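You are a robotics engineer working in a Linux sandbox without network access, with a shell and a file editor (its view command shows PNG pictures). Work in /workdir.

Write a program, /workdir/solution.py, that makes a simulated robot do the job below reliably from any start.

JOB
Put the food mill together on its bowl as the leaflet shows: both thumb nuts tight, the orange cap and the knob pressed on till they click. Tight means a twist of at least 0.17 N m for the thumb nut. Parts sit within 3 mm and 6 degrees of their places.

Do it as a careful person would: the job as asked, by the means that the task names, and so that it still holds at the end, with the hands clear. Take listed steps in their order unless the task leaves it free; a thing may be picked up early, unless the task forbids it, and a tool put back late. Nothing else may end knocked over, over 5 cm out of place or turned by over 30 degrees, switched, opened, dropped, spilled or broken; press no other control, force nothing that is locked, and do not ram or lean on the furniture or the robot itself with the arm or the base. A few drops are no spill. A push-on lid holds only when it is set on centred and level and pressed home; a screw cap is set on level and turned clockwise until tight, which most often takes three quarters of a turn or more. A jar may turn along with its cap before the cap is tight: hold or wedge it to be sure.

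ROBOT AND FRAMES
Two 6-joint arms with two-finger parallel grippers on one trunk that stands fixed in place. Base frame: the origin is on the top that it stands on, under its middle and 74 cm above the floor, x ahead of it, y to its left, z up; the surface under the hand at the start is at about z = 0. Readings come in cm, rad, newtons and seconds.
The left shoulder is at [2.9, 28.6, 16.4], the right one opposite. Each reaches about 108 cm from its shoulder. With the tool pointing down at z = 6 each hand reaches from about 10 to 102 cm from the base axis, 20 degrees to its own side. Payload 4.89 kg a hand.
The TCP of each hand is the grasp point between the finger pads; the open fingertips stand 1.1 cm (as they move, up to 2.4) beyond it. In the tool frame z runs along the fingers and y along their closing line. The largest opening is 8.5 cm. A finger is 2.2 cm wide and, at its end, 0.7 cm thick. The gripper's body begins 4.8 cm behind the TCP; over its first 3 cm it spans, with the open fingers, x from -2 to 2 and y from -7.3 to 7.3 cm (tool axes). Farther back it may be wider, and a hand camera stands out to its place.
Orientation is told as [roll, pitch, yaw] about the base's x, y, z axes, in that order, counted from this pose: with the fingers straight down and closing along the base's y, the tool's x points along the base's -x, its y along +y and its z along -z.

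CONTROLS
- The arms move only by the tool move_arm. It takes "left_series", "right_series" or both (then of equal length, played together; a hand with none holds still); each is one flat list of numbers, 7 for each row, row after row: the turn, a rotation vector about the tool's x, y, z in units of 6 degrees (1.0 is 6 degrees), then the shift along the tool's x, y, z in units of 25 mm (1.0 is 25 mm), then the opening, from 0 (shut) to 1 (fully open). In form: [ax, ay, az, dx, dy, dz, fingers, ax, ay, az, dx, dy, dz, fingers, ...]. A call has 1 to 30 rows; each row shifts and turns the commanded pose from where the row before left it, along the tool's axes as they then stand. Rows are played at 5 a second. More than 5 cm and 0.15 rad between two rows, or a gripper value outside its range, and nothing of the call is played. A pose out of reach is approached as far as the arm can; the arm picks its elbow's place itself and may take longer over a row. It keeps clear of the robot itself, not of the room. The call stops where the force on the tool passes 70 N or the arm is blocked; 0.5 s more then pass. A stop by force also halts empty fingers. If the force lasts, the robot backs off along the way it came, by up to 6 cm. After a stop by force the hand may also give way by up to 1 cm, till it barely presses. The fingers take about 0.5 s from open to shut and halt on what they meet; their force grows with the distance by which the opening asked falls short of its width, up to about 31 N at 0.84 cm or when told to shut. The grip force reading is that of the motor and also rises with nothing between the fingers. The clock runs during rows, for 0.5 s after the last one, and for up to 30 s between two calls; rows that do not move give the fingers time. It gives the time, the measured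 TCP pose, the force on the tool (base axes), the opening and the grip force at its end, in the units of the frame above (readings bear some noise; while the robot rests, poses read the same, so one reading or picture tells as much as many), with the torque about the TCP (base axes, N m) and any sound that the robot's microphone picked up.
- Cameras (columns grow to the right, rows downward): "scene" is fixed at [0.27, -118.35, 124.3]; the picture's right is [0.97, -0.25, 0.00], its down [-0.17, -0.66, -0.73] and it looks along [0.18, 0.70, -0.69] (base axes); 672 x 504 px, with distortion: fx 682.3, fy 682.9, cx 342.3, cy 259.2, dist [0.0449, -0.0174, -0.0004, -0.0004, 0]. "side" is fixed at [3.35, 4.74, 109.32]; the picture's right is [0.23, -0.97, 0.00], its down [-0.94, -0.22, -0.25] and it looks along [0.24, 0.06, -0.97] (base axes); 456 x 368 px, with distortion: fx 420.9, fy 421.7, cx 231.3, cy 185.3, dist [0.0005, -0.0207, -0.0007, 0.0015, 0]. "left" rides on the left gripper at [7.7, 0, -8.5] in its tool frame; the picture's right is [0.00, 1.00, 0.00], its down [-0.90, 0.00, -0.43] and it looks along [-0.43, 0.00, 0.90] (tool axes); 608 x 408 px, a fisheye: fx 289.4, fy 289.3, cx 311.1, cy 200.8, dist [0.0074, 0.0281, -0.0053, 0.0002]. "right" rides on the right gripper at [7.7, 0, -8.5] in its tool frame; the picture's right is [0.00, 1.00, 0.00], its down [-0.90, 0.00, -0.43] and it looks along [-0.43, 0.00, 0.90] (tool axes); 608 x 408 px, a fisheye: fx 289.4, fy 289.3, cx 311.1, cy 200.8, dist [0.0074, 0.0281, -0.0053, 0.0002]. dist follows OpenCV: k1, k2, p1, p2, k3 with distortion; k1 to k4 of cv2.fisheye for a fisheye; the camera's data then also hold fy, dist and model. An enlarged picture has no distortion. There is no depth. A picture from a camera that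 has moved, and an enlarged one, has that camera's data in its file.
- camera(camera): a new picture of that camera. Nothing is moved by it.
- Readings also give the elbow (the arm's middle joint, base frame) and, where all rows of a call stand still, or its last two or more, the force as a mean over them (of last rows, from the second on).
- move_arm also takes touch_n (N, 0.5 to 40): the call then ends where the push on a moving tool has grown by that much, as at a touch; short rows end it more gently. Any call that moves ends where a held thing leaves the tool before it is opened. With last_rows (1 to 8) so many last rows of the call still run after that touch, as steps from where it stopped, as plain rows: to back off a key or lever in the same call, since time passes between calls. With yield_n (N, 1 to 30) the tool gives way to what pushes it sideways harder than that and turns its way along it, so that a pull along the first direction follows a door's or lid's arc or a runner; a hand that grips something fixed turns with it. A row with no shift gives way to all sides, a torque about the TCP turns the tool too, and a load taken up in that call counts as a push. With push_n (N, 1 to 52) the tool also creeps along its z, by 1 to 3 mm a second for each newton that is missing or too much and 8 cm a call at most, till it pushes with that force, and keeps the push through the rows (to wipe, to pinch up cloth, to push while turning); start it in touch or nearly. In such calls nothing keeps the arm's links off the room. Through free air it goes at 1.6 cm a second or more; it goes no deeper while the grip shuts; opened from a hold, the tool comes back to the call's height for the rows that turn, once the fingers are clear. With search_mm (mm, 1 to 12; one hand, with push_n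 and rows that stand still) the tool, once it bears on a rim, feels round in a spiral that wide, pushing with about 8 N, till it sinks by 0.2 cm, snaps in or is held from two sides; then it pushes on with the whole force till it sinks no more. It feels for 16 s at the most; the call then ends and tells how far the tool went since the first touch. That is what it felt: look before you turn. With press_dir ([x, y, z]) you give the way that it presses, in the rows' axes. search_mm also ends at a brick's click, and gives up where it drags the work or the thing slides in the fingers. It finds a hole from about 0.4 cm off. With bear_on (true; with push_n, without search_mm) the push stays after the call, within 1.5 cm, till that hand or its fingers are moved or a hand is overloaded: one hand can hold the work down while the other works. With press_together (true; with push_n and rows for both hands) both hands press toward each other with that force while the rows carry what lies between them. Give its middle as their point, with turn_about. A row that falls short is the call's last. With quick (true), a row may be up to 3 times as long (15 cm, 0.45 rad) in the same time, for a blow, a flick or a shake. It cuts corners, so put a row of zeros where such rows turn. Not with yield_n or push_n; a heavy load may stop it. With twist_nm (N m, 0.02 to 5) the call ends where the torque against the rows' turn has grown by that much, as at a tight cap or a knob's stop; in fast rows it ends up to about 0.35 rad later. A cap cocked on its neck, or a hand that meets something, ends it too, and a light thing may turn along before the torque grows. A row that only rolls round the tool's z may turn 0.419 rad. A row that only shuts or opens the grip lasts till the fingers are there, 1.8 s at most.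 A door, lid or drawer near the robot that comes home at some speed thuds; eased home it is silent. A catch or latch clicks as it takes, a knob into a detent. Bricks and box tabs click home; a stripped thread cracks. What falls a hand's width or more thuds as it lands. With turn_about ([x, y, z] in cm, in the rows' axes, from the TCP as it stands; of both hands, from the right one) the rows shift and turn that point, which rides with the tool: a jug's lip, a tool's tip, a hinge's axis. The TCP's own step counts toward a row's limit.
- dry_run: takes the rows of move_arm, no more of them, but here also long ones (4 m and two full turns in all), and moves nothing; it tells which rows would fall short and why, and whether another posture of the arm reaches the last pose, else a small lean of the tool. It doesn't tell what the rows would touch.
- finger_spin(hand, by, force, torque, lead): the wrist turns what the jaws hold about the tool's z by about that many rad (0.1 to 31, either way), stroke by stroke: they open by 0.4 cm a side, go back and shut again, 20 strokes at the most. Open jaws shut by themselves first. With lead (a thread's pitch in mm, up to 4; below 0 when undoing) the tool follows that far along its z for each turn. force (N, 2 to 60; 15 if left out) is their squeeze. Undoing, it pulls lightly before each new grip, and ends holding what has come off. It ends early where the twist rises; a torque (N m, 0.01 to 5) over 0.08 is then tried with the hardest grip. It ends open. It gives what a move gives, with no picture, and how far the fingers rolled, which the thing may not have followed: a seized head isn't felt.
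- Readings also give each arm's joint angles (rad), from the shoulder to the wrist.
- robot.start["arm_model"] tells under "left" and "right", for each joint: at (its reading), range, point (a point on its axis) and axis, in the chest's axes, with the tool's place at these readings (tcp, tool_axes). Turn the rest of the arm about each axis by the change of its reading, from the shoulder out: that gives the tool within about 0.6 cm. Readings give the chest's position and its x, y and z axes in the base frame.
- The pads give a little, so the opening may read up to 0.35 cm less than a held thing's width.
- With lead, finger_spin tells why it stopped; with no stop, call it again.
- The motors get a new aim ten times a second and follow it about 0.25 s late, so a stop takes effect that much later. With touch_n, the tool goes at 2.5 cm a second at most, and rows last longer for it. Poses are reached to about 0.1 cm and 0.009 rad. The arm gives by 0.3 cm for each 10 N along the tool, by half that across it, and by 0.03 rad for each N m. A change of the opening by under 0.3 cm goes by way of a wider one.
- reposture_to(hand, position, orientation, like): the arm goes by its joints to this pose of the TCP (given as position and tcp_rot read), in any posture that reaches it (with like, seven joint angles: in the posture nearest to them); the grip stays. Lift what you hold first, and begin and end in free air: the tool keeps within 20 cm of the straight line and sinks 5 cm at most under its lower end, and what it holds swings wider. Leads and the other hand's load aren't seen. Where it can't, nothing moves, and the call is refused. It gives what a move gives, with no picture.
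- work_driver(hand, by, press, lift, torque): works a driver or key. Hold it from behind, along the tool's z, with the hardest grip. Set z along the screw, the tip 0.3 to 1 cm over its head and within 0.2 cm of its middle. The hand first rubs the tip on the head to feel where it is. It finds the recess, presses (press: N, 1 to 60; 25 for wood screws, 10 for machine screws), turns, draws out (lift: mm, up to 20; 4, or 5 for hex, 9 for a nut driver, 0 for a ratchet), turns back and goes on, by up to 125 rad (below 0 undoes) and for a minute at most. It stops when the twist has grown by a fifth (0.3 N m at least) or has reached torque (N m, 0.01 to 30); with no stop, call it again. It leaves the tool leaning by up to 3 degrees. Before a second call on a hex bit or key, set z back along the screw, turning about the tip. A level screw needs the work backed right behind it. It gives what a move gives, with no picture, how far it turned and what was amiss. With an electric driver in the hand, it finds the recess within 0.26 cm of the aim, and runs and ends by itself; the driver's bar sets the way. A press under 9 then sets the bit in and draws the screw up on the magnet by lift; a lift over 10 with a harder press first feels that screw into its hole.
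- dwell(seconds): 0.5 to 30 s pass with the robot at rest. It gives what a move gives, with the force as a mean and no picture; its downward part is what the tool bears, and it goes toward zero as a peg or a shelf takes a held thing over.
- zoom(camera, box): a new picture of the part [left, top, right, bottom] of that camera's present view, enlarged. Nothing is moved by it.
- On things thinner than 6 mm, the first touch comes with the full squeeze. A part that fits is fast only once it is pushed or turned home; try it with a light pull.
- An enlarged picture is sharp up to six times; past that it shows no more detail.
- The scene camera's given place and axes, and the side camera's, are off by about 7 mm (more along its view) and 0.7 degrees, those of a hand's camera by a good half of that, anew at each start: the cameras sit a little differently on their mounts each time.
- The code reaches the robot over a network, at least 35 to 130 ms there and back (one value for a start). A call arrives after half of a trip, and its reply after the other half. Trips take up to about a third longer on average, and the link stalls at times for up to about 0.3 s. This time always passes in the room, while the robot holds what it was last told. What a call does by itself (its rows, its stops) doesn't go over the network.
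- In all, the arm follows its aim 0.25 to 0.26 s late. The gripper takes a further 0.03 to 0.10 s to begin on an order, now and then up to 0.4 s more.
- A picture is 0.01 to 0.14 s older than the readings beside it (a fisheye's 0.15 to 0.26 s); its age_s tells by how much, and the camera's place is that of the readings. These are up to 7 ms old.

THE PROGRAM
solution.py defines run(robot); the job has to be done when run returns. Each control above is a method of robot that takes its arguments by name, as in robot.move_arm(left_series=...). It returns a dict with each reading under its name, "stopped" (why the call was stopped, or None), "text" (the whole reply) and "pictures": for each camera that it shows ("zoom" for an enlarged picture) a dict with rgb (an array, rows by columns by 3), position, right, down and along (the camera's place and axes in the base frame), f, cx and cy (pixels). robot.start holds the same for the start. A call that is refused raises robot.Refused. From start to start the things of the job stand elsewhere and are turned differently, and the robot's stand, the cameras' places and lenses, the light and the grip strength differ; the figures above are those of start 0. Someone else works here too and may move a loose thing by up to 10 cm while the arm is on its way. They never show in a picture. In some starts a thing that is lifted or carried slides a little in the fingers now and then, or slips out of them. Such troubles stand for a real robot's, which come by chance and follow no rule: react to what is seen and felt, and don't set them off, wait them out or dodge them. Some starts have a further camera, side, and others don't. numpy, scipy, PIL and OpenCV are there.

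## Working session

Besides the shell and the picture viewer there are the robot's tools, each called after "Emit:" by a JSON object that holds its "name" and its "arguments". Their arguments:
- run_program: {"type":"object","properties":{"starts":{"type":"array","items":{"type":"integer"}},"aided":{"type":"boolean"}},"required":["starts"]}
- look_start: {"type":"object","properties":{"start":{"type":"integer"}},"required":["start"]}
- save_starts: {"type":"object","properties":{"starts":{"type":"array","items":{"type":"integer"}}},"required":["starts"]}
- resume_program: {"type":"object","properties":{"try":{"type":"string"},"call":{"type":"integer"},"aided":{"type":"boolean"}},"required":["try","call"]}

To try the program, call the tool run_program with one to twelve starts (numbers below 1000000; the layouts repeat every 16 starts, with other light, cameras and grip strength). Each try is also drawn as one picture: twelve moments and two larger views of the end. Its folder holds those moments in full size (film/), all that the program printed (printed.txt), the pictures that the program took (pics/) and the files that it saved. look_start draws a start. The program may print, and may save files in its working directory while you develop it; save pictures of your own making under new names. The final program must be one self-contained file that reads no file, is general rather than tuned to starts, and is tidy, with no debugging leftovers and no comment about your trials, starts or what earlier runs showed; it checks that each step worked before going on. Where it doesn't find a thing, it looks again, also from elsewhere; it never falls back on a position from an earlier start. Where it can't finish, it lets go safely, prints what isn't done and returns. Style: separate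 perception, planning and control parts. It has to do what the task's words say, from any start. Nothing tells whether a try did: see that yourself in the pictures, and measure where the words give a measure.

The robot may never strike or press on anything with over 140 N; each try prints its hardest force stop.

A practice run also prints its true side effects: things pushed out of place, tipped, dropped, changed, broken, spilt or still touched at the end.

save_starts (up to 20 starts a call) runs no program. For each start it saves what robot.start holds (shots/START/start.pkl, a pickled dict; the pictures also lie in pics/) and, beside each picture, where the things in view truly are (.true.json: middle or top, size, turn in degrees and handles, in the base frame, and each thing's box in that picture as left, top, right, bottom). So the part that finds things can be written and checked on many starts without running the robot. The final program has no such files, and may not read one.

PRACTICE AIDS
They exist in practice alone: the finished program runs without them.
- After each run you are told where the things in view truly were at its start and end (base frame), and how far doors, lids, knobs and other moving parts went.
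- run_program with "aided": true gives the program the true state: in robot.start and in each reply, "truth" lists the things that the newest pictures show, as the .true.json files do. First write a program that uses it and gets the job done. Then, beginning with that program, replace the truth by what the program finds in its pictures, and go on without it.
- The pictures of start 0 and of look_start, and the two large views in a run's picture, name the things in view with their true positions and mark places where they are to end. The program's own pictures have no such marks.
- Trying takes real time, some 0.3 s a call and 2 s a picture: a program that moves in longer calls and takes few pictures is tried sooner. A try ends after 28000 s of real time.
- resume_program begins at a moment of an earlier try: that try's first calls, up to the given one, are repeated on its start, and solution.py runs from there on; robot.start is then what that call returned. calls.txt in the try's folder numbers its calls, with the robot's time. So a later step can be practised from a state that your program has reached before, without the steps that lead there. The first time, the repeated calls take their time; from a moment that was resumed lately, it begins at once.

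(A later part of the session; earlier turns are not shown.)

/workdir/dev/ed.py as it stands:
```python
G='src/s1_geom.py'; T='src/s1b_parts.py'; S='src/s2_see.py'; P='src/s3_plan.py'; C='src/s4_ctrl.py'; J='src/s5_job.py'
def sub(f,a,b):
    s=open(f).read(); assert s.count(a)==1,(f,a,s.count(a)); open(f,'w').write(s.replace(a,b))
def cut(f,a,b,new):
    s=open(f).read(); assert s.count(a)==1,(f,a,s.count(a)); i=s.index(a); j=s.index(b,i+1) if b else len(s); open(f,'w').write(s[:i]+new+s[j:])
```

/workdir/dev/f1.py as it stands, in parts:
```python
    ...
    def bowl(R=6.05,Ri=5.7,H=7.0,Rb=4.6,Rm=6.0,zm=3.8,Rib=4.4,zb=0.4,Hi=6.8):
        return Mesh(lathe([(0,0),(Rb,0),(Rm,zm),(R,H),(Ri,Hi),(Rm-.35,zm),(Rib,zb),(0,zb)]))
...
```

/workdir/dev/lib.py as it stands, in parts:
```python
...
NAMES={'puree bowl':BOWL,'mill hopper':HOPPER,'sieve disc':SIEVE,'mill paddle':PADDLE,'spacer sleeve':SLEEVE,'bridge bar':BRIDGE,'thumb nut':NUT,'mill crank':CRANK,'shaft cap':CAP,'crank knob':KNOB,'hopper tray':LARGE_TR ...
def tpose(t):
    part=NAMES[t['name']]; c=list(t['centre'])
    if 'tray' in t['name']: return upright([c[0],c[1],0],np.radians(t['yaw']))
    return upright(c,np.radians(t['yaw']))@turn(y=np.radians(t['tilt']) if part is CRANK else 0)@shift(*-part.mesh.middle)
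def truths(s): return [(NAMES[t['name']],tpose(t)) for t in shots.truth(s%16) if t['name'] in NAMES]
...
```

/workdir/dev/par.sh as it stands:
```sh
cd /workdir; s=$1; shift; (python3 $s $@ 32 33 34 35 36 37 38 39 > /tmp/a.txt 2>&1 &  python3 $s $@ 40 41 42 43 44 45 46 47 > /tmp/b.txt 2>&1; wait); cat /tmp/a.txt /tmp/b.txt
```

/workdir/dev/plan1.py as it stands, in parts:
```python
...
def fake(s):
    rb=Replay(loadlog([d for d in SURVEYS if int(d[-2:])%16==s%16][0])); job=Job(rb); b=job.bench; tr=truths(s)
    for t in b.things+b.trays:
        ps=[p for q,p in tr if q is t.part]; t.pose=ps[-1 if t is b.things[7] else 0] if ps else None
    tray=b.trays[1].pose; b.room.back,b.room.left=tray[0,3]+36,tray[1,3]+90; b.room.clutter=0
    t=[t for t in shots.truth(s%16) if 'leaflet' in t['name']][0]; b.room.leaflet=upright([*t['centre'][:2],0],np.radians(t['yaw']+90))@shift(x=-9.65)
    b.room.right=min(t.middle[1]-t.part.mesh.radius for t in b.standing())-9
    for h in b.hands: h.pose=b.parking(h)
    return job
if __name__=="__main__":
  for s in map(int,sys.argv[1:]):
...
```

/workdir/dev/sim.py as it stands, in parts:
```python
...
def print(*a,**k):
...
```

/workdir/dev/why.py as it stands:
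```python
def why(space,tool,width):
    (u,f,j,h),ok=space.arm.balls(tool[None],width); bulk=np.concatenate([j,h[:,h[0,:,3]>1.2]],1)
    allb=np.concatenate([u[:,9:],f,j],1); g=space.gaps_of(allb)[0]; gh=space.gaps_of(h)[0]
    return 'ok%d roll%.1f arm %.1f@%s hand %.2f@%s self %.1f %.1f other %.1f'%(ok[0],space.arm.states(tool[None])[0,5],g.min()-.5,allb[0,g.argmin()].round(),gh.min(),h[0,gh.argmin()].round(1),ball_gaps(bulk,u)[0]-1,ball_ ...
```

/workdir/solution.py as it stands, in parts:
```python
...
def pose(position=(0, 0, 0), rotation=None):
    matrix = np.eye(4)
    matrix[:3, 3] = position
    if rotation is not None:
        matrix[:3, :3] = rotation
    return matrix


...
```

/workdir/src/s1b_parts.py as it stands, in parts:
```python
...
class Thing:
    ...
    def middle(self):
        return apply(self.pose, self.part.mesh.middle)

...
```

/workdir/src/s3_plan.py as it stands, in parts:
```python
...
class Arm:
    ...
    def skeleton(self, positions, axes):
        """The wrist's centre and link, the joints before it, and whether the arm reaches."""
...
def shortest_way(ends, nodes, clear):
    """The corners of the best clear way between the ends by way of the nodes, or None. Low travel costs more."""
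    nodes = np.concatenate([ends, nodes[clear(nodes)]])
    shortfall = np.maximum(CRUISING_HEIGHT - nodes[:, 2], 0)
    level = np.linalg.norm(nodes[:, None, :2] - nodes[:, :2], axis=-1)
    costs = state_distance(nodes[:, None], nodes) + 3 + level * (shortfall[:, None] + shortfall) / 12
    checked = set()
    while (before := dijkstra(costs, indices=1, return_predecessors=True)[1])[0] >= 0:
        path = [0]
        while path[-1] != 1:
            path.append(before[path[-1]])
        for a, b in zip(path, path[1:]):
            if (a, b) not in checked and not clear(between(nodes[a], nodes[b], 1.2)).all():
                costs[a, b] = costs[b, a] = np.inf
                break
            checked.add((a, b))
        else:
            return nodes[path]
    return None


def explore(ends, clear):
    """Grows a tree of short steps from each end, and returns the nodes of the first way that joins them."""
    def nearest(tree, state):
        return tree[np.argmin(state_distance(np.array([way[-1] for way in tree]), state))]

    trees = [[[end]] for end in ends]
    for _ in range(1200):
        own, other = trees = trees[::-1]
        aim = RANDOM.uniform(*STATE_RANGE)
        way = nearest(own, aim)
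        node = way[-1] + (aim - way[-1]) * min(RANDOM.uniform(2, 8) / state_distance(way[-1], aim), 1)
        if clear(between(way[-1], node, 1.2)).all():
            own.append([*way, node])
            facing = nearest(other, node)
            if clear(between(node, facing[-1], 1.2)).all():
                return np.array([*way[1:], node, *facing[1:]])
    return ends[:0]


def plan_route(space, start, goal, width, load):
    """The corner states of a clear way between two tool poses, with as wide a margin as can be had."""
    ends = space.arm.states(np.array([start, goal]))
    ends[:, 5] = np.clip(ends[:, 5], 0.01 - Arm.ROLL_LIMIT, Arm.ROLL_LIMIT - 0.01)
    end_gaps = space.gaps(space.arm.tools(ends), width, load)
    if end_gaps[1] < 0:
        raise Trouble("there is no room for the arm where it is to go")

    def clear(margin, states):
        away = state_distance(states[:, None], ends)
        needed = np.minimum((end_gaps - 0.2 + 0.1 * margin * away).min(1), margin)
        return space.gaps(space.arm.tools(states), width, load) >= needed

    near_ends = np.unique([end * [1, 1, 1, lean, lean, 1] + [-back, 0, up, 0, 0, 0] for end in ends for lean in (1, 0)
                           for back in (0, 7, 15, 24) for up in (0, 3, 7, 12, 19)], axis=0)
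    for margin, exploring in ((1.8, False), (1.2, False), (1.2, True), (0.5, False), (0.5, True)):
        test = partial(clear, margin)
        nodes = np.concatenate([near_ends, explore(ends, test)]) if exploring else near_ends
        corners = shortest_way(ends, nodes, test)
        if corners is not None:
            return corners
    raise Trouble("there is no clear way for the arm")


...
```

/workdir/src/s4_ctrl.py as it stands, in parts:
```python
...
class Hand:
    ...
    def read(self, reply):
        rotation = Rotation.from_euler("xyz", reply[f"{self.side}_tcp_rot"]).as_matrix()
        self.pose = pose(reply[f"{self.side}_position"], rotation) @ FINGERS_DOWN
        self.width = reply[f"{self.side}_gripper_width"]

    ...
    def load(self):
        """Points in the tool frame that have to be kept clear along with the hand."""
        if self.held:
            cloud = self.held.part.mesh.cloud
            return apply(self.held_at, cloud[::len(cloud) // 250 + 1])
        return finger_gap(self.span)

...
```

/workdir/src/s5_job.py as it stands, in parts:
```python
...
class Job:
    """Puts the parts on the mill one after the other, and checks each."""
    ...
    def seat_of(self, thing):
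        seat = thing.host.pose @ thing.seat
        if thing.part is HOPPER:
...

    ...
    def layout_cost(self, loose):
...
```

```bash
    @staticmethod
    def watch_load(hand):
        """Follows the held thing if it has slid down between the pads, or swung round them."""
        part = hand.held.part
        view = hand.look(apply(hand.pose @ hand.held_at, part.mesh.middle), 1.05 * part.mesh.radius + 1.5, at_load=True)
        closing = view.tool[:3, 1]
        down = unit(closing * closing[2] - UP)
        pads = pose(apply(view.tool, (0, 0, 1.5)), np.column_stack([np.cross(closing, down), closing, down]))
        spread = np.array([0.04, 0.04, 0.25, 0.01, 0.015, 0.015 if part.period else 1e-4])
        changes = [(0, 0, slide, 0, 0, 0) for slide in (0, 0.4, 0.8, 1.2)]
        if part is HOPPER:
            spread = np.array([0.3, 0.3, 0.4, 0.04, 0.06, 0.06])
            changes += [(0, 0, 0.2, *swing) for swing in itertools.product((0, 0.08, -0.08), repeat=3)]
        elif part in (BRIDGE, CRANK, PADDLE):
            spread[4] = 0.05
            changes += [(0, 0, slide, 0, swing, 0) for slide in (0.1, 0.7) for swing in (0.15, -0.15, 0.35, -0.35)]
        guesses = (nudged(view.tool @ hand.held_at, change, pads) for change in changes)
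        frame, share = fit_best(part, guesses, [view], spread, 0.62, basis=pads)
        if share < 0.35:
            raise Trouble(f"the {part.name} cannot be made out in the fingers")
        seen, points = inverse(view.tool) @ frame, part.mesh.landmarks
        if np.linalg.norm(apply(seen, points) - apply(hand.held_at, points), axis=1).mean() > 0.2:
            hand.held_at = seen

    @staticmethod
    def release(hand):
        thing, hand.held = hand.held, None
        thing.pose = hand.pose @ hand.held_at
        hand.set_opening(hand.width + 1.2)
        hand.line(hand.pose @ shift(z=-stand_off(thing.part)))

    def set_down(self, hand, suits=lambda frame: True):
        """Lets the held thing go on a free spot of the bench, if possible one that suits."""
        bench, part, grip = self.bench, hand.held.part, inverse(hand.held_at)
        options = list(itertools.islice(plan_rests(bench.space(hand), part, grip, hand.pose[:3, 3]), 36))
        if not options:
            raise Trouble(f"there is no room to set the {part.name} down")
        goal = next(filter(suits, options), options[0])
        bench.go(hand, shift(z=LIFT) @ goal @ grip)
        hand.feel_down(LIFT + 0.3)
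        self.release(hand)

    def back_off(self, hand):
        """Takes the hand out of wherever a step has left it."""
        gap = self.bench.space(hand).gaps(hand.pose, hand.width, hand.load)[0]
        if hand.held and gap < 0.8:
            hand.line(shift(z=hand.held.part.travel + 1) @ hand.pose, stride=0.6, touch_n=10)
        elif gap < 0.8:
            if hand.width > 0.2:
                hand.set_opening(max(hand.opening, hand.width + 1.2))
            hand.line(hand.pose @ shift(z=-5), touch_n=10)


class Job:
    """Puts the parts on the mill one after the other, and checks each."""

    ATTEMPTS = 7
    SNUG, TIGHT = 0.2, 0.3  # N m, both above the 0.17 that is asked for
    STEADIED = (BRIDGE, NUT, CRANK)  # put on while the other hand holds the handle
    PROBES = [(0, 0, 0), *ring(0.12, 0, sides=5), *ring(0.24, 0, sides=9, phase=0.3)]  # along x and y, and about z
    STUD_PROBES = [PROBES[0], (0, 0, 0.014), (0, 0, -0.014), *PROBES[1:6], (0, 0, 0.028), (0, 0, -0.028), *PROBES[6:]]

    def __init__(self, robot):
        self.bench = Bench(robot)
        self.handling = Handling(self.bench)
        self.holder = self.handle_grip = self.mill_yaw = None
        self.holding = None  # the hand that is at the handle

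    def run(self):
        bench = self.bench
        bench.get_bearings()
        for thing in bench.things[1:]:
            self.persist(thing.part.name, partial(self.put_on, thing))
        self.persist("last check", self.check_all)

    def persist(self, name, step):
        """Tries a step again and again, each time with free hands, a fresh look at the bench and some variety."""
        bench = self.bench
        for attempt in range(self.ATTEMPTS):
            bench.variety = 15.0 * attempt
            try:
                if attempt:
                    self.free_hands()
                    bench.take_stock(bench.overview())
                return step()
            except Trouble as trouble:
                print(f"{name}: {trouble}")
        raise Trouble(f"gave up on the {name}")

    def free_hands(self):
        """Sets down what is held, lets go of the handle and parks both hands."""
        bench = self.bench
        for hand in bench.hands:
            if hand is not self.holding:
                self.handling.back_off(hand)
        self.let_go_of_handle()
        for hand in bench.hands:
            if hand.held:
                self.make_way(hand)
                self.handling.set_down(hand)
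        self.make_way(bench.left)
        bench.park(bench.left)

    def make_way(self, hand):
        """Parks the other hand. If this one is in its way, this one goes first."""
        try:
            self.bench.park(hand.other)
        except Trouble:
            self.bench.park(hand)
            self.bench.park(hand.other)

    # Choices

    def spaces(self, hand, part, things=None):
        """The spaces in which the hand would take that part and would put it on."""
        bench = self.bench
        space = bench.space(hand, things).beside(hand.other.arm.all_balls(bench.parking(hand.other), FULL_OPENING))
        if part not in self.STEADIED or not bench.mounted:
            return space, space
        return space, space.beside(self.holder.arm.all_balls(bench.hopper.pose @ self.handle_grip, HANDLE_OPENING))

    def seat_of(self, thing):
        seat = thing.host.pose @ thing.seat
        if thing.part is HOPPER:
            return upright(seat[:3, 3], self.mill_yaw)
        return upright(seat[:3, 3], yaw_of(seat if thing.part is CRANK else self.bench.hopper.pose))

    def transfer(self, hand, thing):
        pitches = {NUT: (0,), HOPPER: PITCHES[:5]}.get(thing.part, PITCHES)
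        return plan_transfer(*self.spaces(hand, thing.part), thing, self.seat_of(thing), pitches)

    def workers(self, thing):
        return [self.holder.other] if thing.part in self.STEADIED else self.bench.hands

    def choose_layout(self):
        """Chooses which way the mill is to face and which hand is to hold its handle."""
        bench = self.bench
        loose = [thing for thing in bench.things[2:] if thing.pose is not None]
        to_left = sum(thing.middle[1] - bench.bowl.middle[1] for thing in loose if thing.part in self.STEADIED) < 0
        best = np.inf, None
        for rank, holder in enumerate(bench.hands if to_left else bench.hands[::-1]):
            for swing in np.radians([0, 20, -20, 45, -45, 70, -70, 95, -95]):
                cost = 150 * rank + 25 * abs(swing)
                if cost + 20 < best[0]:
                    self.holder, self.mill_yaw = holder, swing + np.pi * (holder is bench.left)
                    cost += self.layout_cost(loose)
                    best = min(best, (cost, (holder, self.mill_yaw, self.handle_grip)), key=lambda entry: entry[0])
        if best[1] is None:
            raise Trouble("there is no room for the mill on the bowl")
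        self.holder, self.mill_yaw, self.handle_grip = best[1]

    def layout_cost(self, loose):
        bench = self.bench
        placed = Thing(HOPPER, pose=self.seat_of(bench.hopper))
        cloud = np.pad(apply(placed.pose, HOPPER.mesh.cloud[::10]), ((0, 0), (0, 1)))
        if bench.space(self.holder, bench.standing(bench.hopper, bench.bowl)).gaps_of(cloud).min() < 0.5:
            return np.inf
        spaces = {hand: self.spaces(hand, HOPPER, [*bench.standing(bench.hopper), placed])[0] for hand in bench.hands}
        self.handle_grip, room = plan_hold(spaces[self.holder], spaces[self.holder.other], placed.pose)
        cost = 100 * (0.6 - room) + min(300, *(self.transfer(hand, bench.hopper).cost for hand in bench.hands))
        for thing in loose:
            if np.isfinite(cost) and np.linalg.norm((thing.middle - placed.middle)[:2]) < 25:
                cost += min(400, *(plan_grip(spaces[hand], thing).cost for hand in bench.hands))
        return cost

    # Steps

    def put_on(self, thing):
        """Does for one part whatever is still to be done, and checks it."""
        bench, part = self.bench, thing.part
        if thing.pose is None and bench.mounted:
            thing.pose = self.seat_of(thing)  # not being on the bench, it may have fallen into its place
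        if thing.pose is None or thing.host.pose is None:
            raise Trouble("it was not found")
        if part is HOPPER and not thing.sits():
            self.choose_layout()
        if thing.sits(part.travel if part in (NUT, CAP, KNOB) else 0.3):
            hand = self.return_to(thing)
        else:
            hand = self.bring(thing)
        if part is NUT:
            self.screw_tight(hand, thing)
        self.let_go_of_handle()
        self.make_way(hand)
        if part in (CAP, KNOB):
            self.click(hand, thing)
        self.check(hand, thing)

    def bring(self, thing):
        """Takes the thing to its seat. The fingers stay round a nut, and let go of anything else."""
        hand, transfer = self.take(thing)
        if thing.part in self.STEADIED:
            self.hold_handle()
        self.insert(hand, self.line_up(hand, transfer.goal))
        if thing.part is NUT:
            thing.pose, hand.held = hand.pose @ hand.held_at, None
        else:
            self.handling.release(hand)
        return hand

    def return_to(self, thing):
        """Comes back to a thing that is on its post. The fingers go round a nut."""
        bench, hand = self.bench, self.holder.other
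        self.make_way(hand)
        if thing.part in (NUT, CAP, KNOB):
            views = bench.inspect(hand, thing)
            if not thing.sits(thing.part.travel):
                raise Trouble("it has come off its post")
        if thing.part is NUT:
            self.hold_handle()
            transfer = plan_grip(bench.space(hand), thing, pitches=(0,))
            if not np.isfinite(transfer.cost):
                raise Trouble("it cannot be gripped")
            self.handling.reach(hand, thing, transfer.grip, views)
        return hand

    def take(self, thing):
        """Picks the thing up so that it can go on the mill, first moving it to a better place if need be."""
        bench = self.bench

        def suits(frame):
            moved = replace(thing, pose=frame)
            return any(np.isfinite(self.transfer(worker, moved).cost) for worker in self.workers(thing))

        for _ in range(4):
            costs = {hand: self.transfer(hand, thing).cost for hand in self.workers(thing)}
            if not np.isfinite(min(costs.values())):
                costs = {hand: plan_grip(self.spaces(hand, HOPPER)[0], thing).cost for hand in bench.hands}
            hand = min(costs, key=costs.get)
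            self.make_way(hand)
            views = bench.locate(hand, thing)
            transfer = self.transfer(hand, thing) if hand in self.workers(thing) else Transfer(np.inf)
            if np.isfinite(transfer.cost):
                self.handling.pick(hand, thing, transfer.grip, views)
                return hand, transfer
            transfer = plan_grip(bench.space(hand), thing)
            if not np.isfinite(transfer.cost):
                break
            self.handling.pick(hand, thing, transfer.grip, views)
            self.handling.set_down(hand, suits)
        raise Trouble("it cannot be gripped")

    def hold_handle(self):
        """Steadies the mill by its handle, which also tells exactly which way it faces."""
        hand, bench = self.holder, self.bench
        near = bench.hopper.pose @ self.handle_grip @ shift(z=-HANDLE_STAND_OFF)
        if bench.space(hand).gaps(np.array([near, near @ shift(z=HANDLE_STAND_OFF)]), HANDLE_OPENING).min() < 0.3:
            bench.park(hand.other)
        bench.go(hand, near, HANDLE_OPENING)
        if not bench.glance(hand, apply(bench.hopper.pose, (0, -6, 6))):
            raise Trouble("the mill is not where it was")
        self.holding = hand
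        tool = bench.hopper.pose @ self.handle_grip
        if hand.line(tool @ shift(z=-1), touch_n=5) or hand.line(tool, touch_n=5):
            raise Trouble("the fingers met something on the way to the handle")
        hand.set_opening(0)
        if abs(hand.width - HANDLE_WIDTH) > 0.45:
            raise Trouble("the fingers did not close on the handle")
        bench.move_mill(upright(bench.hopper.pose[:3, 3], yaw_of(hand.pose @ inverse(self.handle_grip))))

    def let_go_of_handle(self):
        if self.holding:
            self.holding, hand = None, self.holding
            hand.set_opening(HANDLE_OPENING)
            hand.line(hand.pose @ shift(z=-HANDLE_STAND_OFF))

    def line_up(self, hand, goal):
        """Brings the held thing over its seat. Returns its goal as seen from there."""
        bench, thing = self.bench, hand.held
        guide, above = thing.guide, shift(z=thing.part.travel + 1.4)
        spin = turn(z=yaw_of(goal) - yaw_of(self.seat_of(thing)))
        bench.go(hand, above @ self.seat_of(thing) @ spin @ inverse(hand.held_at))
        self.handling.watch_load(hand)
        middle = guide.middle if guide is bench.bowl else apply(bench.hopper.pose, (0, 0, 6))
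        if not bench.glance(hand, middle, may_turn=not self.holding) and not self.holding:
            bench.locate(hand, bench.hopper if bench.mounted else bench.bowl)
            bench.go(hand, above @ self.seat_of(thing) @ spin @ inverse(hand.held_at))
            self.handling.watch_load(hand)
        if guide not in (bench.bowl, bench.hopper):
            view = hand.look(apply(guide.pose, thing.post), 3.0, pause=0)
            spread = [0.15, 0.15, 1e-3, 1e-3, 1e-3, 1e-3]
            frame, shares = fit_pose(guide.part, guide.pose, [view], spread, 0.25, bench.standing(guide))
            if shares[0] > bench.GOOD_SHARE:
                guide.pose = frame
        goal = self.seat_of(thing) @ spin
        goal[:2, 3] = apply(guide.pose, thing.post)[:2]
        if bench.space(hand).gaps(goal @ inverse(hand.held_at), hand.width)[0] < -0.1:
            raise Trouble("it has slid too far in the fingers")
        return goal

    def insert(self, hand, goal):
        """Lowers the held thing to its seat. Where it catches, it is lifted and tried a little to the side."""
        thing = hand.held
        stages = [(goal, 0.0, self.PROBES)]
        if thing.part is BRIDGE:
            on_studs = pose(self.seat_of(thing)[:3, 3], goal[:3, :3])
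            stages = [(goal, 1.6, self.PROBES), (on_studs, 0.0, self.STUD_PROBES)]
        height = thing.part.travel + 0.4
        for aim, until, probes in stages:
            for x, y, yaw in probes:
                hand.creep_to(shift(x, y, height) @ aim @ turn(z=yaw) @ inverse(hand.held_at), hand.held_at[:3, 3])
                touched = hand.feel_down(height - until + (0 if until else 0.5))
                height = (hand.pose @ hand.held_at)[2, 3] - goal[2, 3]
                if self.thread_takes(hand) if thing.part is NUT else not touched or height < 0.45:
                    break
                height += 0.35
            else:
                raise Trouble("it does not go down to its seat")

    @staticmethod
    def thread_takes(hand):
        """Gives the held nut a first turn, and tries it with a light pull."""
        start = hand.pose
        room = Arm.ROLL_LIMIT - hand.arm.states(start[None])[0, 5]
        hand.press(3, [start @ turn(z=angle) for angle in np.linspace(0, min(2.0, room), 11)[1:]])
        if hand.line(shift(z=0.4) @ hand.pose, stride=0.1, touch_n=3):
            return True
        hand.line(shift(z=0.5) @ start)
        return False

    def screw_tight(self, hand, nut):
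        """Spins the nut down until the wrist feels enough twist, and then gives it a little more."""
        if not any(hand.spin(31, self.SNUG) for _ in range(4)):
            raise Trouble("it does not get tight")
        hand.spin(1.0, self.TIGHT)
        nut.pose = self.seat_of(nut)
        hand.line(hand.pose @ shift(z=-stand_off(NUT)))

    @property
    def clicks(self):
        """How many parts have snapped on and not popped off again."""
        return self.bench.sounds.count("snap") - self.bench.sounds.count("pop")

    def click(self, hand, thing):
        """Makes the cap or the knob click. A push on the knob can lever the cap off, which is then pressed again."""
        cap, knob = self.bench.things[-2:]
        wanted = 1 if thing is cap else 2
        for pressed in [cap, cap] if thing is cap else [knob, cap, knob, cap]:
            if self.clicks < wanted and (pressed is thing or "pop" in self.bench.sounds):
                self.press_on(hand, pressed)
        if self.clicks < wanted:
            raise Trouble("it does not click")

    def press_on(self, hand, thing):
        """Presses the cap or the knob with the shut fingertips, harder and harder, until something is heard."""
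        bench = self.bench
        top = apply(thing.pose, (0, 0, thing.part.mesh.high[2]))
        tools = np.array([upright(top, yaw) @ turn(y=pitch) @ FINGERS_DOWN @ shift(z=-fingertip(0))
                          for pitch in np.radians([0, 15, -15, 30, -30]) for yaw in np.radians(range(0, 360, 15))])
        gaps = bench.space(hand, bench.standing(thing)).gaps(tools, 0)
        outward = thing.host.pose[:3, 0] * [1, 1, 0]
        costs = np.abs(hand.arm.states(tools)[:, 5]) + 20 * np.maximum(1 - gaps, 0) + 40 * (1 + tools[:, 2, 2])
        tool = tools[np.argmin(costs)]
        heard = len(bench.sounds)
        bench.go(hand, shift(z=1.5) @ tool, opening=0.0)
        hand.creep_to(shift(z=0.5) @ tool)
        hand.feel_down(1.2, touch=2, stride=0.1)
        steps = [(force, 0.0) for force in (4, 8, 12, 16)] if thing.part is CAP else [(2.5, 0.08)] * 6 + [(4, 0.0)]
        for force, slide in steps:
            if bench.sounds[heard:]:
                break
            hand.press(force, [shift(*slide * outward) @ hand.pose] * 4)
        hand.line(shift(z=2.5) @ hand.pose, stride=0.6)

    def check(self, hand, *things):
        """Makes sure from two sides that the things sit in their places."""
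        self.bench.inspect(hand, *things)
        for thing in things:
            thing.seated = thing.sits()
        for thing in things:
            if not thing.seated:
                raise Trouble(f"the {thing.part.name} does not sit in its place")
            if thing.part is HOPPER:
                thing.pose = upright((thing.host.pose @ thing.seat)[:3, 3], yaw_of(thing.pose))

    def check_all(self):
        """Looks once more at what holds the mill together, after mending what an earlier look found amiss."""
        hand = self.holder.other
        fasteners = [thing for thing in self.bench.things if thing.part in (NUT, CAP, KNOB)]
        for thing in fasteners:
            if not thing.seated:
                self.put_on(thing)
        self.make_way(hand)
        self.click(hand, fasteners[-1])
        self.check(hand, *fasteners)


def run(robot):
    job = Job(robot)
    try:
        job.run()
    except Trouble as trouble:
        print(f"Stopped: {trouble}.")
    for _ in range(3):
        try:
            job.free_hands()
            break
        except Trouble as trouble:
            print(f"While letting go: {trouble}.")
    undone = [thing.part.name for thing in job.bench.things[1:] if not thing.seated]
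    print(f"Not done: {', '.join(undone)}." if undone else "The mill is assembled.")
E
python3 - <<'E'
exec(open('/workdir/dev/ed.py').read())
import os; os.chdir('/workdir')
sub(T,'''        return apply(self.pose, self.part.mesh.triangles)
''','''        return apply(self.pose, self.part.mesh.triangles)

    @property
    def raised(self):
        """Whether it is well above the bench."""
        return apply(self.pose, self.part.mesh.landmarks)[:, 2].min() > 3.5

    def sits(self, above=0.3):
        """Whether it is in its place on the host, or at most that far above it."""
        miss = inverse(self.host.pose @ self.seat) @ self.pose
        return (np.hypot(*miss[:2, 3]) < 0.3 and -0.35 < miss[2, 3] < above
                and lean_of(miss) < 0.07 + 0.15 / self.part.mesh.radius)
''')
sub(J,'''        self.room.right = min(self.room.right_of(self.standing()), -40)
''','''        self.room.right = min(-37, *(thing.middle[1] - thing.part.mesh.radius for thing in self.standing())) - 9
''')
E
cat > dev/sim.py <<'E'
"""Kinematic stand-in for the robot with perfect perception, to test the planner and the logic."""
exec(open('/workdir/dev/plan1.py').read().split('if __name__')[0]); exec(open('/workdir/dev/why.py').read())
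import traceback
class W: pass
def near(part,frame):
    m=apply(frame,part.mesh.middle); c=[t for t in W.true if t.part is part]
    t=min(c,key=lambda t:np.linalg.norm(t.middle-m)); return t,np.linalg.norm(t.middle-m)
def like(t,guess):
    """true pose, with the symmetry nearest to the guess"""
    p=t.part.period or 0.02; ks=[t.pose@turn(z=k) for k in np.arange(0,6.28,p)]
    return min(ks,key=lambda f:np.abs(f-guess).sum())
def noisy(f,part,s=0.04): return shift(*W.rng.normal(size=3)*s)@f
def fit_pose(part,guess,views,spread,reach=.4,others=(),basis=None):
    t,d=near(part,guess)
    return (noisy(like(t,guess),part),np.full(len(views),.8)) if d<1.3 else (guess,np.full(len(views),.1))
def fit_mount(bowl,views): return CAMERA_MOUNT,W.true[0].pose.copy(),.8
class Search:
    def __init__(s,views,room,known=(),floor=0): s.known=list(known); s.floor=floor
    def candidates(s,part,n): return [(.8,noisy(t.pose,part)) for t in W.true if t.part is part and np.linalg.norm(t.middle-n)<3]
    def agreement(s,*a): return .9
    def find(s,things,near_=None):
        used=[near(k.part,k.pose)[0] for k in s.known]
        for th in things:
            c=[t for t in W.true if t.part is th.part and t not in used and t.raised==(s.floor>0)]
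            th.pose=noisy(c[0].pose,th.part,.12) if c else None; used+=c[:1]
Room.measure=lambda s,v:s.__dict__.update(back=W.room.back,left=W.room.left,leaflet=W.room.leaflet)
Optics.balance=lambda s,v:None
class V: pass
def look(h,point,radius,pause=.5,at_load=False):
    v=V(); v.tool=h.pose; v.eye=(h.pose@CAMERA_MOUNT)[:3,3]; v.optics=h.optics; W.pics+=1; W.calls+=1+bool(pause); return v
Hand.look=look
def log(*a): W.out.append(' '.join(map(str,a)))
def print(*a,**k):
    if k: return __builtins__.print(*a,**k)
    log('P:',*a)
def tspace(h,skip=()):
    return Space(h.arm,W.room,[t for t in W.true if t not in skip and t not in W.held.values()],np.concatenate(h.other.balls))
def drop_spot(t,centre,reach,rest):
    others=np.concatenate([apply(o.pose,o.part.mesh.cloud) for o in W.true if o is not t]); 
    solid=np.concatenate([(lambda c:c[c[:,2]>.55] if o.part in TRAYS else c[c[:,2]<5 if t.part.mesh.high[2]<4 else c[:,2]<99])(apply(o.pose,o.part.mesh.cloud)) for o in W.true if o is not t])
    tree=cKDTree(solid[:,:2])
    for k in range(3000):
        p=centre[:2]+W.rng.uniform(-1,1,2)*(reach+k/200); f=upright([*p,0],W.rng.uniform(0,6.28))@rest; c=apply(f,t.part.mesh.cloud[::5])
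        if tree.query(c[:,:2])[0].min()>1.0 and c[:,0].max()<W.room.back-22 and c[:,0].min()>10 and c[:,1].min()>-45 and c[:,1].max()<W.room.left-5:
            for o in W.true[-2:]:
                if (np.abs(apply(inverse(o.pose),f[:3,3])[:2])<o.part.mesh.high[:2]).all(): f=shift(z=.4)@f
            return f
    return t.pose
def floor_of(h,t):
    """height of the held thing's origin at which it touches"""
    job=W.job; b=job.bench; th=h.held or W.nut
    host=near(th.host.part,th.host.pose)[0] if th.host.pose is not None else None
    if host is not None:
        seat=host.pose@th.seat
        if np.linalg.norm(seat[:2,3]-t.pose[:2,3])<.6: return seat[2,3]+(.55 if t.part is NUT else 0)
    return t.pose[2,3]-apply(t.pose,t.part.mesh.cloud)[:,2].min()
def play(h,tools,**o):
    W.calls+=-(-len(tools)//30); W.rows+=len(tools); b=W.job.bench
    for a,c in zip([h.pose,*tools],tools):
        s=inverse(a)@c
        assert np.linalg.norm(s[:3,3])<5 and np.linalg.norm(turn_vector(s))<(.419 if np.linalg.norm(turn_vector(s)[:2])<.01 else .15),'row too long'
    t=W.held.get(h); caller=traceback.extract_stack(limit=4); names=[f.name for f in caller]
    if abs(h.opening-h.width)>.01:
        if h.opening>h.width or not t and h not in W.grips:
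            W.held.pop(h,None); W.grips.pop(h,None); t=None; h.width=max(h.opening,0); 
            if h.opening<.1:
                for x in W.true[:-2]:
                    q=apply(inverse(h.pose)@x.pose,x.part.mesh.cloud); m=(abs(q[:,0])<1.1)&(abs(q[:,1])<W.last.get(h,4)/2)&(q[:,2]<fingertip(x.part.width))&(q[:,2]>-3)
                    if m.sum()>1:
                        h.width=max(np.ptp(q[m,1]),.3)
                        if 'hold_handle' in names: W.grips[h]=x
                        else:
                            x.pose=h.pose@shift(y=-(q[m,1].max()+q[m,1].min())/2)@inverse(h.pose)@x.pose
                            t=W.held[h]=x; W.at[h]=inverse(h.pose)@x.pose; W.slip[h]=W.rng.random()<W.pslip
                        break
            W.last[h]=h.width
    stopped=None; poses=[]
    if 'push_n' in o:
        if not t: b.sounds.append('snap')
        h.pose=tools[-1]; 
        if t: t.pose=h.pose@W.at[h]; W.threaded=True
        return None
    if 'thread_takes' in names: return 'touch'
    if 'feel_down' in names and not t: return 'touch'
    for tool in tools:
        if t:
            t.pose=tool@W.at[h]
            if 'feel_down' in names and t.pose[2,3]<(z:=floor_of(h,t)):
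                tool=shift(z=z-t.pose[2,3])@tool; t.pose=tool@W.at[h]; stopped='touch'
        poses.append(tool)
        if stopped: break
    if len(tools)>3 or 'line' in names:
        sp=tspace(h); g=sp.gaps(np.array(poses),h.width,apply(W.at[h],t.part.mesh.landmarks) if t and 'follow' in names else None)
        if g.min()<(0 if 'follow' in names else -.2): log('HIT %.1f'%g.min(),names[:3],h.side,why(sp,poses[g.argmin()],h.width))
    h.pose=shift(*W.rng.normal(size=3)*.03)@poses[-1] if np.abs(poses[-1]-h.pose).max()>1e-6 and not stopped else poses[-1]
    if t: t.pose=h.pose@W.at[h]
    if t and W.slip[h] and W.rng.random()<.5 and ('pick' in names or 'follow' in names) and 'set_opening' not in names:
        rests=[np.eye(4),*t.part.other_rests]; k=W.rng.integers(len(rests)); log('slip',t.part.name,k)
        t.pose=drop_spot(t,t.middle,5,rests[k]); del W.held[h]; h.width=0; h.check_grip({})
    return stopped
Hand.play=play
def spin(h,by,torque):
    t=W.held.pop(h,None) or near(NUT,h.pose)[0]; t.pose[2,3]=12.8; h.width=h.opening=3.55; W.calls+=1
    g=tspace(h,[t]).gaps(h.arm.tools(np.array([[*h.pose[:3,3],0,0,r] for r in np.linspace(-2.9,2.9,13)])),3.6)
    if g.min()<-.3: log('spin gap %.1f'%g.min())
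    return True
Hand.spin=spin
_reach=Handling.reach
def reach(s,h,th,g,v):
    if W.rng.random()<W.pmove and not s.bench.on_mill(th):
        t=near(th.part,th.pose)[0]
        if lean_of(t.pose)<.2: t.pose=drop_spot(t,t.middle,7,np.eye(4)); log('moved',t.part.name)
    return _reach(s,h,th,g,v)
Handling.reach=reach
_route=plan_route
def plan_route(*a):
    t=time.time()
    try: return _route(*a)
    except Trouble as e:
        log('route:',e,[f.name for f in traceback.extract_stack(limit=5)][:3],why(a[0],a[1],a[3]),'->',why(a[0],a[2],a[3])); raise
    finally:
        if time.time()-t>4: log('slow route %.0f'%(time.time()-t))
def simulate(s,seed,pslip,pmove):
    global RANDOM
    RANDOM=np.random.default_rng(0)
    src=fake(s); W.true=src.bench.things+src.bench.trays; W.room=src.bench.room; W.room.right=-60
    W.rng=np.random.default_rng(seed*100+s); W.out=[]; W.held={}; W.grips={}; W.at={}; W.slip={}; W.last={}; W.pics=W.calls=W.rows=0; W.pslip,W.pmove=pslip,pmove
    if pmove and W.rng.random()<.3: W.true[0].pose=drop_spot(W.true[0],W.true[0].middle,7,np.eye(4)); log('bowl',W.true[0].middle.round())
    rb=src.bench.left.robot; job=W.job=Job(rb); t0=time.time(); _J=globals()['Job']
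    globals()['Job']=lambda r:job
    try: run(rb)
    except Exception: log(traceback.format_exc()[-700:])
    globals()['Job']=_J
    __builtins__.print('== %d/%d calls %d pics %d rows %d cpu %.0f %s %.0f'%(s%16,seed,W.calls,W.pics,W.rows,time.time()-t0,job.holder and job.holder.side,np.degrees(job.mill_yaw or 0)),*[l[:260] for l in W.out if 'assembled' not in l][:14],W.out[-1][:80] if len(W.out)>14 else '',sep='\n  ',flush=True)
if __name__=='__main__':
    seed,ps,pm=int(sys.argv[1]),float(sys.argv[2]),float(sys.argv[3])
    for s in sys.argv[4:]: simulate(int(s),seed,ps,pm)
E
OMP_NUM_THREADS=1 timeout 500 python3 dev/sim.py 0 0 0 32 45
```

```text
== 0/0 calls 488 pics 129 rows 1871 cpu 54 left 160
  slow route 9
  
== 13/0 calls 495 pics 129 rows 1938 cpu 232 left 250
  slow route 12
  slow route 36
  slow route 12
  slow route 29
  slow route 11
  route: there is no clear way for the arm ['put_on', 'make_way', 'park'] ok1 roll-1.5 arm 2.5@[-7. 48. 31.  5.] hand 2.36@[ 4.  10.7 12.   0.4] self 5.3 1.8 other 6.4 -> ok1 roll0.4 arm 2.5@[ 2. 25. 26.  5.] hand 3.00@[27.8 39.9 28.4  0.4] self 13.9 8.3 other 6
  slow route 38
  slow route 11
  slow route 11
  slow route 34
  
```

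```bash
cd /workdir && python3 - <<'E'
exec(open('dev/ed.py').read())
sub(P,'''    while (before := dijkstra(costs, indices=1, return_predecessors=True)[1])[0] >= 0:
        path = [0]
''','''    for _ in range(250):
        before = dijkstra(costs, indices=1, return_predecessors=True)[1]
        if before[0] < 0:
            break
        path = [0]
''')
sub(P,'''        nodes = np.concatenate([near_ends, explore(ends, test)]) if exploring else near_ends
        corners = shortest_way(ends, nodes, test)
''','''        corners = shortest_way(ends, explore(ends, test) if exploring else near_ends, test)
''')
E
export OMP_NUM_THREADS=1; timeout 575 bash dev/par.sh dev/sim.py 0 0 0 | grep -v '^ *$'
```

```text
== 0/0 calls 488 pics 129 rows 1881 cpu 53 left 160
  slow route 8
== 1/0 calls 490 pics 129 rows 1886 cpu 31 left 160
== 2/0 calls 493 pics 129 rows 1946 cpu 93 left 275
  slow route 6
  slow route 7
  slow route 6
  slow route 7
  route: there is no room for the arm where it is to go ['put_on', 'make_way', 'park'] ok1 roll-1.7 arm 2.4@[-8. 12. 27.  5.] hand 2.30@[15.5 10.7 11.9  0.4] self 8.0 1.3 other 7.6 -> ok1 roll0.4 arm 2.5@[ 2. 25. 26.  5.] hand 3.00@[27.8 39.9 28.4  0.4] self 13.
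  slow route 7
  slow route 6
  slow route 10
== 3/0 calls 471 pics 126 rows 1749 cpu 33 left 160
== 4/0 calls 494 pics 129 rows 1983 cpu 63 right 20
== 5/0 calls 470 pics 126 rows 1767 cpu 30 left 160
== 6/0 calls 487 pics 129 rows 1852 cpu 40 left 160
== 7/0 calls 470 pics 126 rows 1701 cpu 29 left 180
== 8/0 calls 339 pics 84 rows 1352 cpu 43 left 275
  slow route 6
  plan_route
    corners = shortest_way(ends, explore(ends, test) if exploring else near_ends, test)
  File "/workdir/src/s3_plan.py", line 189, in shortest_way
    nodes = np.concatenate([ends, nodes[clear(nodes)]])
                                        ~~~~~
== 9/0 calls 1 pics 0 rows 3 cpu 0 None 0
  p.gaps(np.array(poses),h.width,apply(W.at[h],t.part.mesh.landmarks) if t and 'follow' in names else None)
  File "/workdir/dev/sim.py", line 37, in tspace
    return Space(h.arm,W.room,[t for t in W.true if t not in skip and t not in W.held.values()],np.concat
== 10/0 calls 487 pics 129 rows 1820 cpu 34 left 160
== 11/0 calls 471 pics 126 rows 1779 cpu 49 left 160
  slow route 5
== 12/0 calls 512 pics 132 rows 1976 cpu 50 left 275
  HIT -0.5 ['run', 'get_bearings', 'line'] left ok1 roll-0.0 arm 2.5@[ 2. 28. 30.  5.] hand -0.50@[50.1 27.2 41.5  3.2] self 25.1 10.8 other 17.5
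== 13/0 calls 229 pics 61 rows 887 cpu 51 left 250
  slow route 9
  slow route 15
  plan_route
    corners = shortest_way(ends, explore(ends, test) if exploring else near_ends, test)
  File "/workdir/src/s3_plan.py", line 189, in shortest_way
    nodes = np.concatenate([ends, nodes[clear(nodes)]])
                                        ~~~~~
== 14/0 calls 473 pics 126 rows 1798 cpu 68 left 180
  slow route 9
  slow route 4
== 15/0 calls 496 pics 129 rows 1988 cpu 52 left 160
```

```bash
cd /workdir && python3 - <<'E'
exec(open('dev/ed.py').read())
sub(P,'''                return np.array([*way[1:], node, *facing[1:]])
    return ends[:0]
''','''                return np.array([*way, node, *facing])
    return ends
''')
sub('dev/plan1.py','''job=Job(rb); b=job.bench; tr=truths(s)
''','''job=Job(rb); b=job.bench; tr=truths(s)
    if s%16==9:
        lg=pickle.load(open('/workdir/runs/029_start25/log.pkl','rb')); T={}
        for n,k,r in lg[:50]:
            for name in {t['name'] for t in r.get('truth') or []}:
                new=[t for t in r['truth'] if t['name']==name]
                if len(new)>=len(T.get(name,[])): T[name]=new
        tr=[(NAMES[n],tpose(t)) for n,ts in T.items() if n in NAMES for t in ts]
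''')
E
cat > dev/q.py <<'E'
exec(open('/workdir/dev/plan1.py').read().split('if __name__')[0])
for s in map(int,sys.argv[1:]):
    job=fake(s); b=job.bench; loose=b.things[2:]; print(s%16,'bowl',b.bowl.pose[:2,3],'back',b.room.back,'steadied y',[round(t.middle[1]) for t in loose if t.part in job.STEADIED],'near',[(t.part.name,(t.middle-b.bowl.middle)[:2].round()) for t in loose if np.linalg.norm((t.middle-b.bowl.middle)[:2])<22])
    for h in b.hands:
        out=[]
        for sw in (-95,-70,-45,-20,0,20,45,70,95):
            job.holder,job.mill_yaw=h,np.radians(sw)+np.pi*(h is b.left); c=job.layout_cost(loose)
            if np.isfinite(c):
                tool=job.seat_of(b.hopper)@job.handle_grip; ce=h.arm.skeleton(tool[None,:3,3],tool[None,:3,2])[0][0]-h.arm.base
                out.append('%d:%.0f(%.0f,%.0f)'%(sw,c,ce[0],ce[1]))
        print('   ',h.side,*out)
E
export OMP_NUM_THREADS=1; (python3 dev/q.py 34 40 > /tmp/a.txt 2>&1 & python3 dev/q.py 44 45 > /tmp/b.txt 2>&1; wait); cat /tmp/a.txt /tmp/b.txt
```

```text
2 bowl [30.5 14.9] back 74.0 steadied y [-13, -4, 15, 0] near [('sieve disc', array([ 5., 18.])), ('paddle', array([ 14., -14.])), ('thumb nut', array([ -7., -18.])), ('thumb nut', array([15., -0.])), ('crank', array([-15., -15.]))]
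    left -20:210(33,-5) 0:223(25,-3) 95:41(-8,-30)
    right -45:88(4,36) -20:43(15,30) 0:42(25,28) 20:42(34,30)
8 bowl [28.7 13.7] back 69.0 steadied y [-13, -13, -17, -1] near [('sieve disc', array([ 0., 19.])), ('sleeve', array([14., -7.])), ('crank', array([-12., -15.])), ('knob', array([13.,  1.]))]
    left -20:222(31,-6) 0:239(23,-4) 95:95(-10,-31)
    right -45:250(6,39) -20:66(13,28) 0:64(23,27) 20:66(33,28)
12 bowl [37.6 16.6] back 73.6 steadied y [-14, 21, 7, -21] near [('sieve disc', array([-3., 16.])), ('paddle', array([-16.,  -4.])), ('thumb nut', array([-12.,   4.])), ('thumb nut', array([ -4., -10.])), ('knob', array([  8., -15.]))]
    left -20:338(43,6) 0:426(32,4) 20:431(23,-3) 95:72(3,-28)
    right -45:58(11,38) -20:88(22,31) 0:67(32,30) 20:70(43,28)
13 bowl [19.4  8.3] back 69.0 steadied y [-18, -20, 4, -19] near [('sieve disc', array([10., 17.])), ('sleeve', array([  2., -11.])), ('thumb nut', array([17., -4.])), ('knob', array([ -2., -16.]))]
    left -45:177(30,-17) -20:189(22,-11) 70:22(-18,-22)
    right -20:218(5,28) 0:312(13,26) 20:281(23,23) 45:209(30,33)
```

```bash
cd /workdir; ls; wc -l src/*.py; ls dev; cat dev/build.py; cat dev/traces.py
```

```text
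dev
pics
runs
shots
solution.py
src
src_bak_029
start0
v
  192 src/s1_geom.py
  131 src/s1b_parts.py
  477 src/s2_see.py
  417 src/s3_plan.py
  149 src/s4_ctrl.py
  643 src/s5_job.py
 2009 total
an1.py
ba1.py
base.py
build.py
c1.py
c2.py
c3.py
ctx.py
d1.py
d2.py
d3.py
d4.py
d5.py
d6.py
e1.py
e2.py
e3.py
e4.py
e5.py
ed.py
f1.py
f2.py
f3.py
f4.py
fitdims.py
held.py
lib.py
loc.py
mk.py
mk0.py
mont.py
mounts.pkl
par.sh
plan1.py
plan2.py
pr.sh
q.py
rect.py
right0.npy
room.py
shots.py
sim.py
stats.pkl
sum.sh
t.sh
t1.py
tr.sh
trace.py
traces.py
why.py
wrap.py
x1.py
y1.py
y2.py
y3.py
y4.py
y5.py
y6.py
y7.py
y8.py
y9.py
z1.py
import glob,sys
src=''.join(open(f).read() for f in sorted(glob.glob('/workdir/src/s*.py')))
if 'final' not in sys.argv:
    src+=open('/workdir/dev/wrap.py').read()+'\nTRACES='+repr(open('/workdir/dev/traces.py').read())+'\n'+open('/workdir/dev/trace.py').read()
    for f in sys.argv[1:]: src+='\n'+open(f).read()
open('/workdir/solution.py','w').write(src)
compile(src,'solution.py','exec')
traced(Bench,'calibrate',lambda b,h,v:err(inverse(CAMERA_MOUNT)@h.optics.mount)+' '+thing_state(b.bowl))
traced(Bench,'take_stock',lambda b,*a:'room %.1f %.1f %.1f\n    '%(b.room.back,b.room.left,b.room.right)+'\n    '.join(thing_state(t) for t in b.things+b.trays),True)
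traced(Bench,'locate',lambda b,h,t:thing_state(t))
traced(Bench,'glance',lambda b,h,p:thing_state(b.hopper if b.hopper.seated else b.bowl))
traced(Bench,'inspect',lambda b,h,*ts:' | '.join(thing_state(t) for t in {b.hopper,*ts}))
traced(Handling,'pick',lambda s,h,t,*a:load_state(h),True)
traced(Handling,'sight')
traced(Handling,'watch_load',lambda s,h:load_state(h))
traced(Handling,'set_down',None,True)
traced(Job,'choose_layout',lambda j:'%s %.0f'%(j.holder.side,np.degrees(j.mill_yaw)))
traced(Job,'put_on',None,True)
traced(Job,'hold_handle',lambda j:'w%.2f F%s'%(j.holder.width,j.holder.force))
traced(Job,'line_up',lambda j,h,g:load_state(h))
traced(Job,'insert',lambda j,h,g:load_state(h))
traced(Job,'thread_takes')
traced(Job,'press_on',None,True)
traced(Hand,'twist',lambda h,*a:'dz %s'%REC.log[-2][2]['stopped'])
traced(Job,'return_to')
traced(Job,'free_hands',None,True)
traced(Job,'check',lambda j,h,*ts:' | '.join(err(inverse(t.host.pose@t.seat)@t.pose) for t in ts))
traced(Hand,'feel_down',lambda h,*a,**k:'z%.2f F%s '%(h.pose[2,3],h.force.round(1))+(show(h.pose@h.held_at) if h.held else '')+' '+' '.join(h.sounds))
traced(Hand,'press',lambda h,*a,**k:'z%.2f F%s '%(h.pose[2,3],h.force.round(1))+' '.join(h.sounds))
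traced(Hand,'spin',lambda h,*a,**k:'z%.2f %s'%(h.pose[2,3],REC.last.get('fingers rolled')))
```

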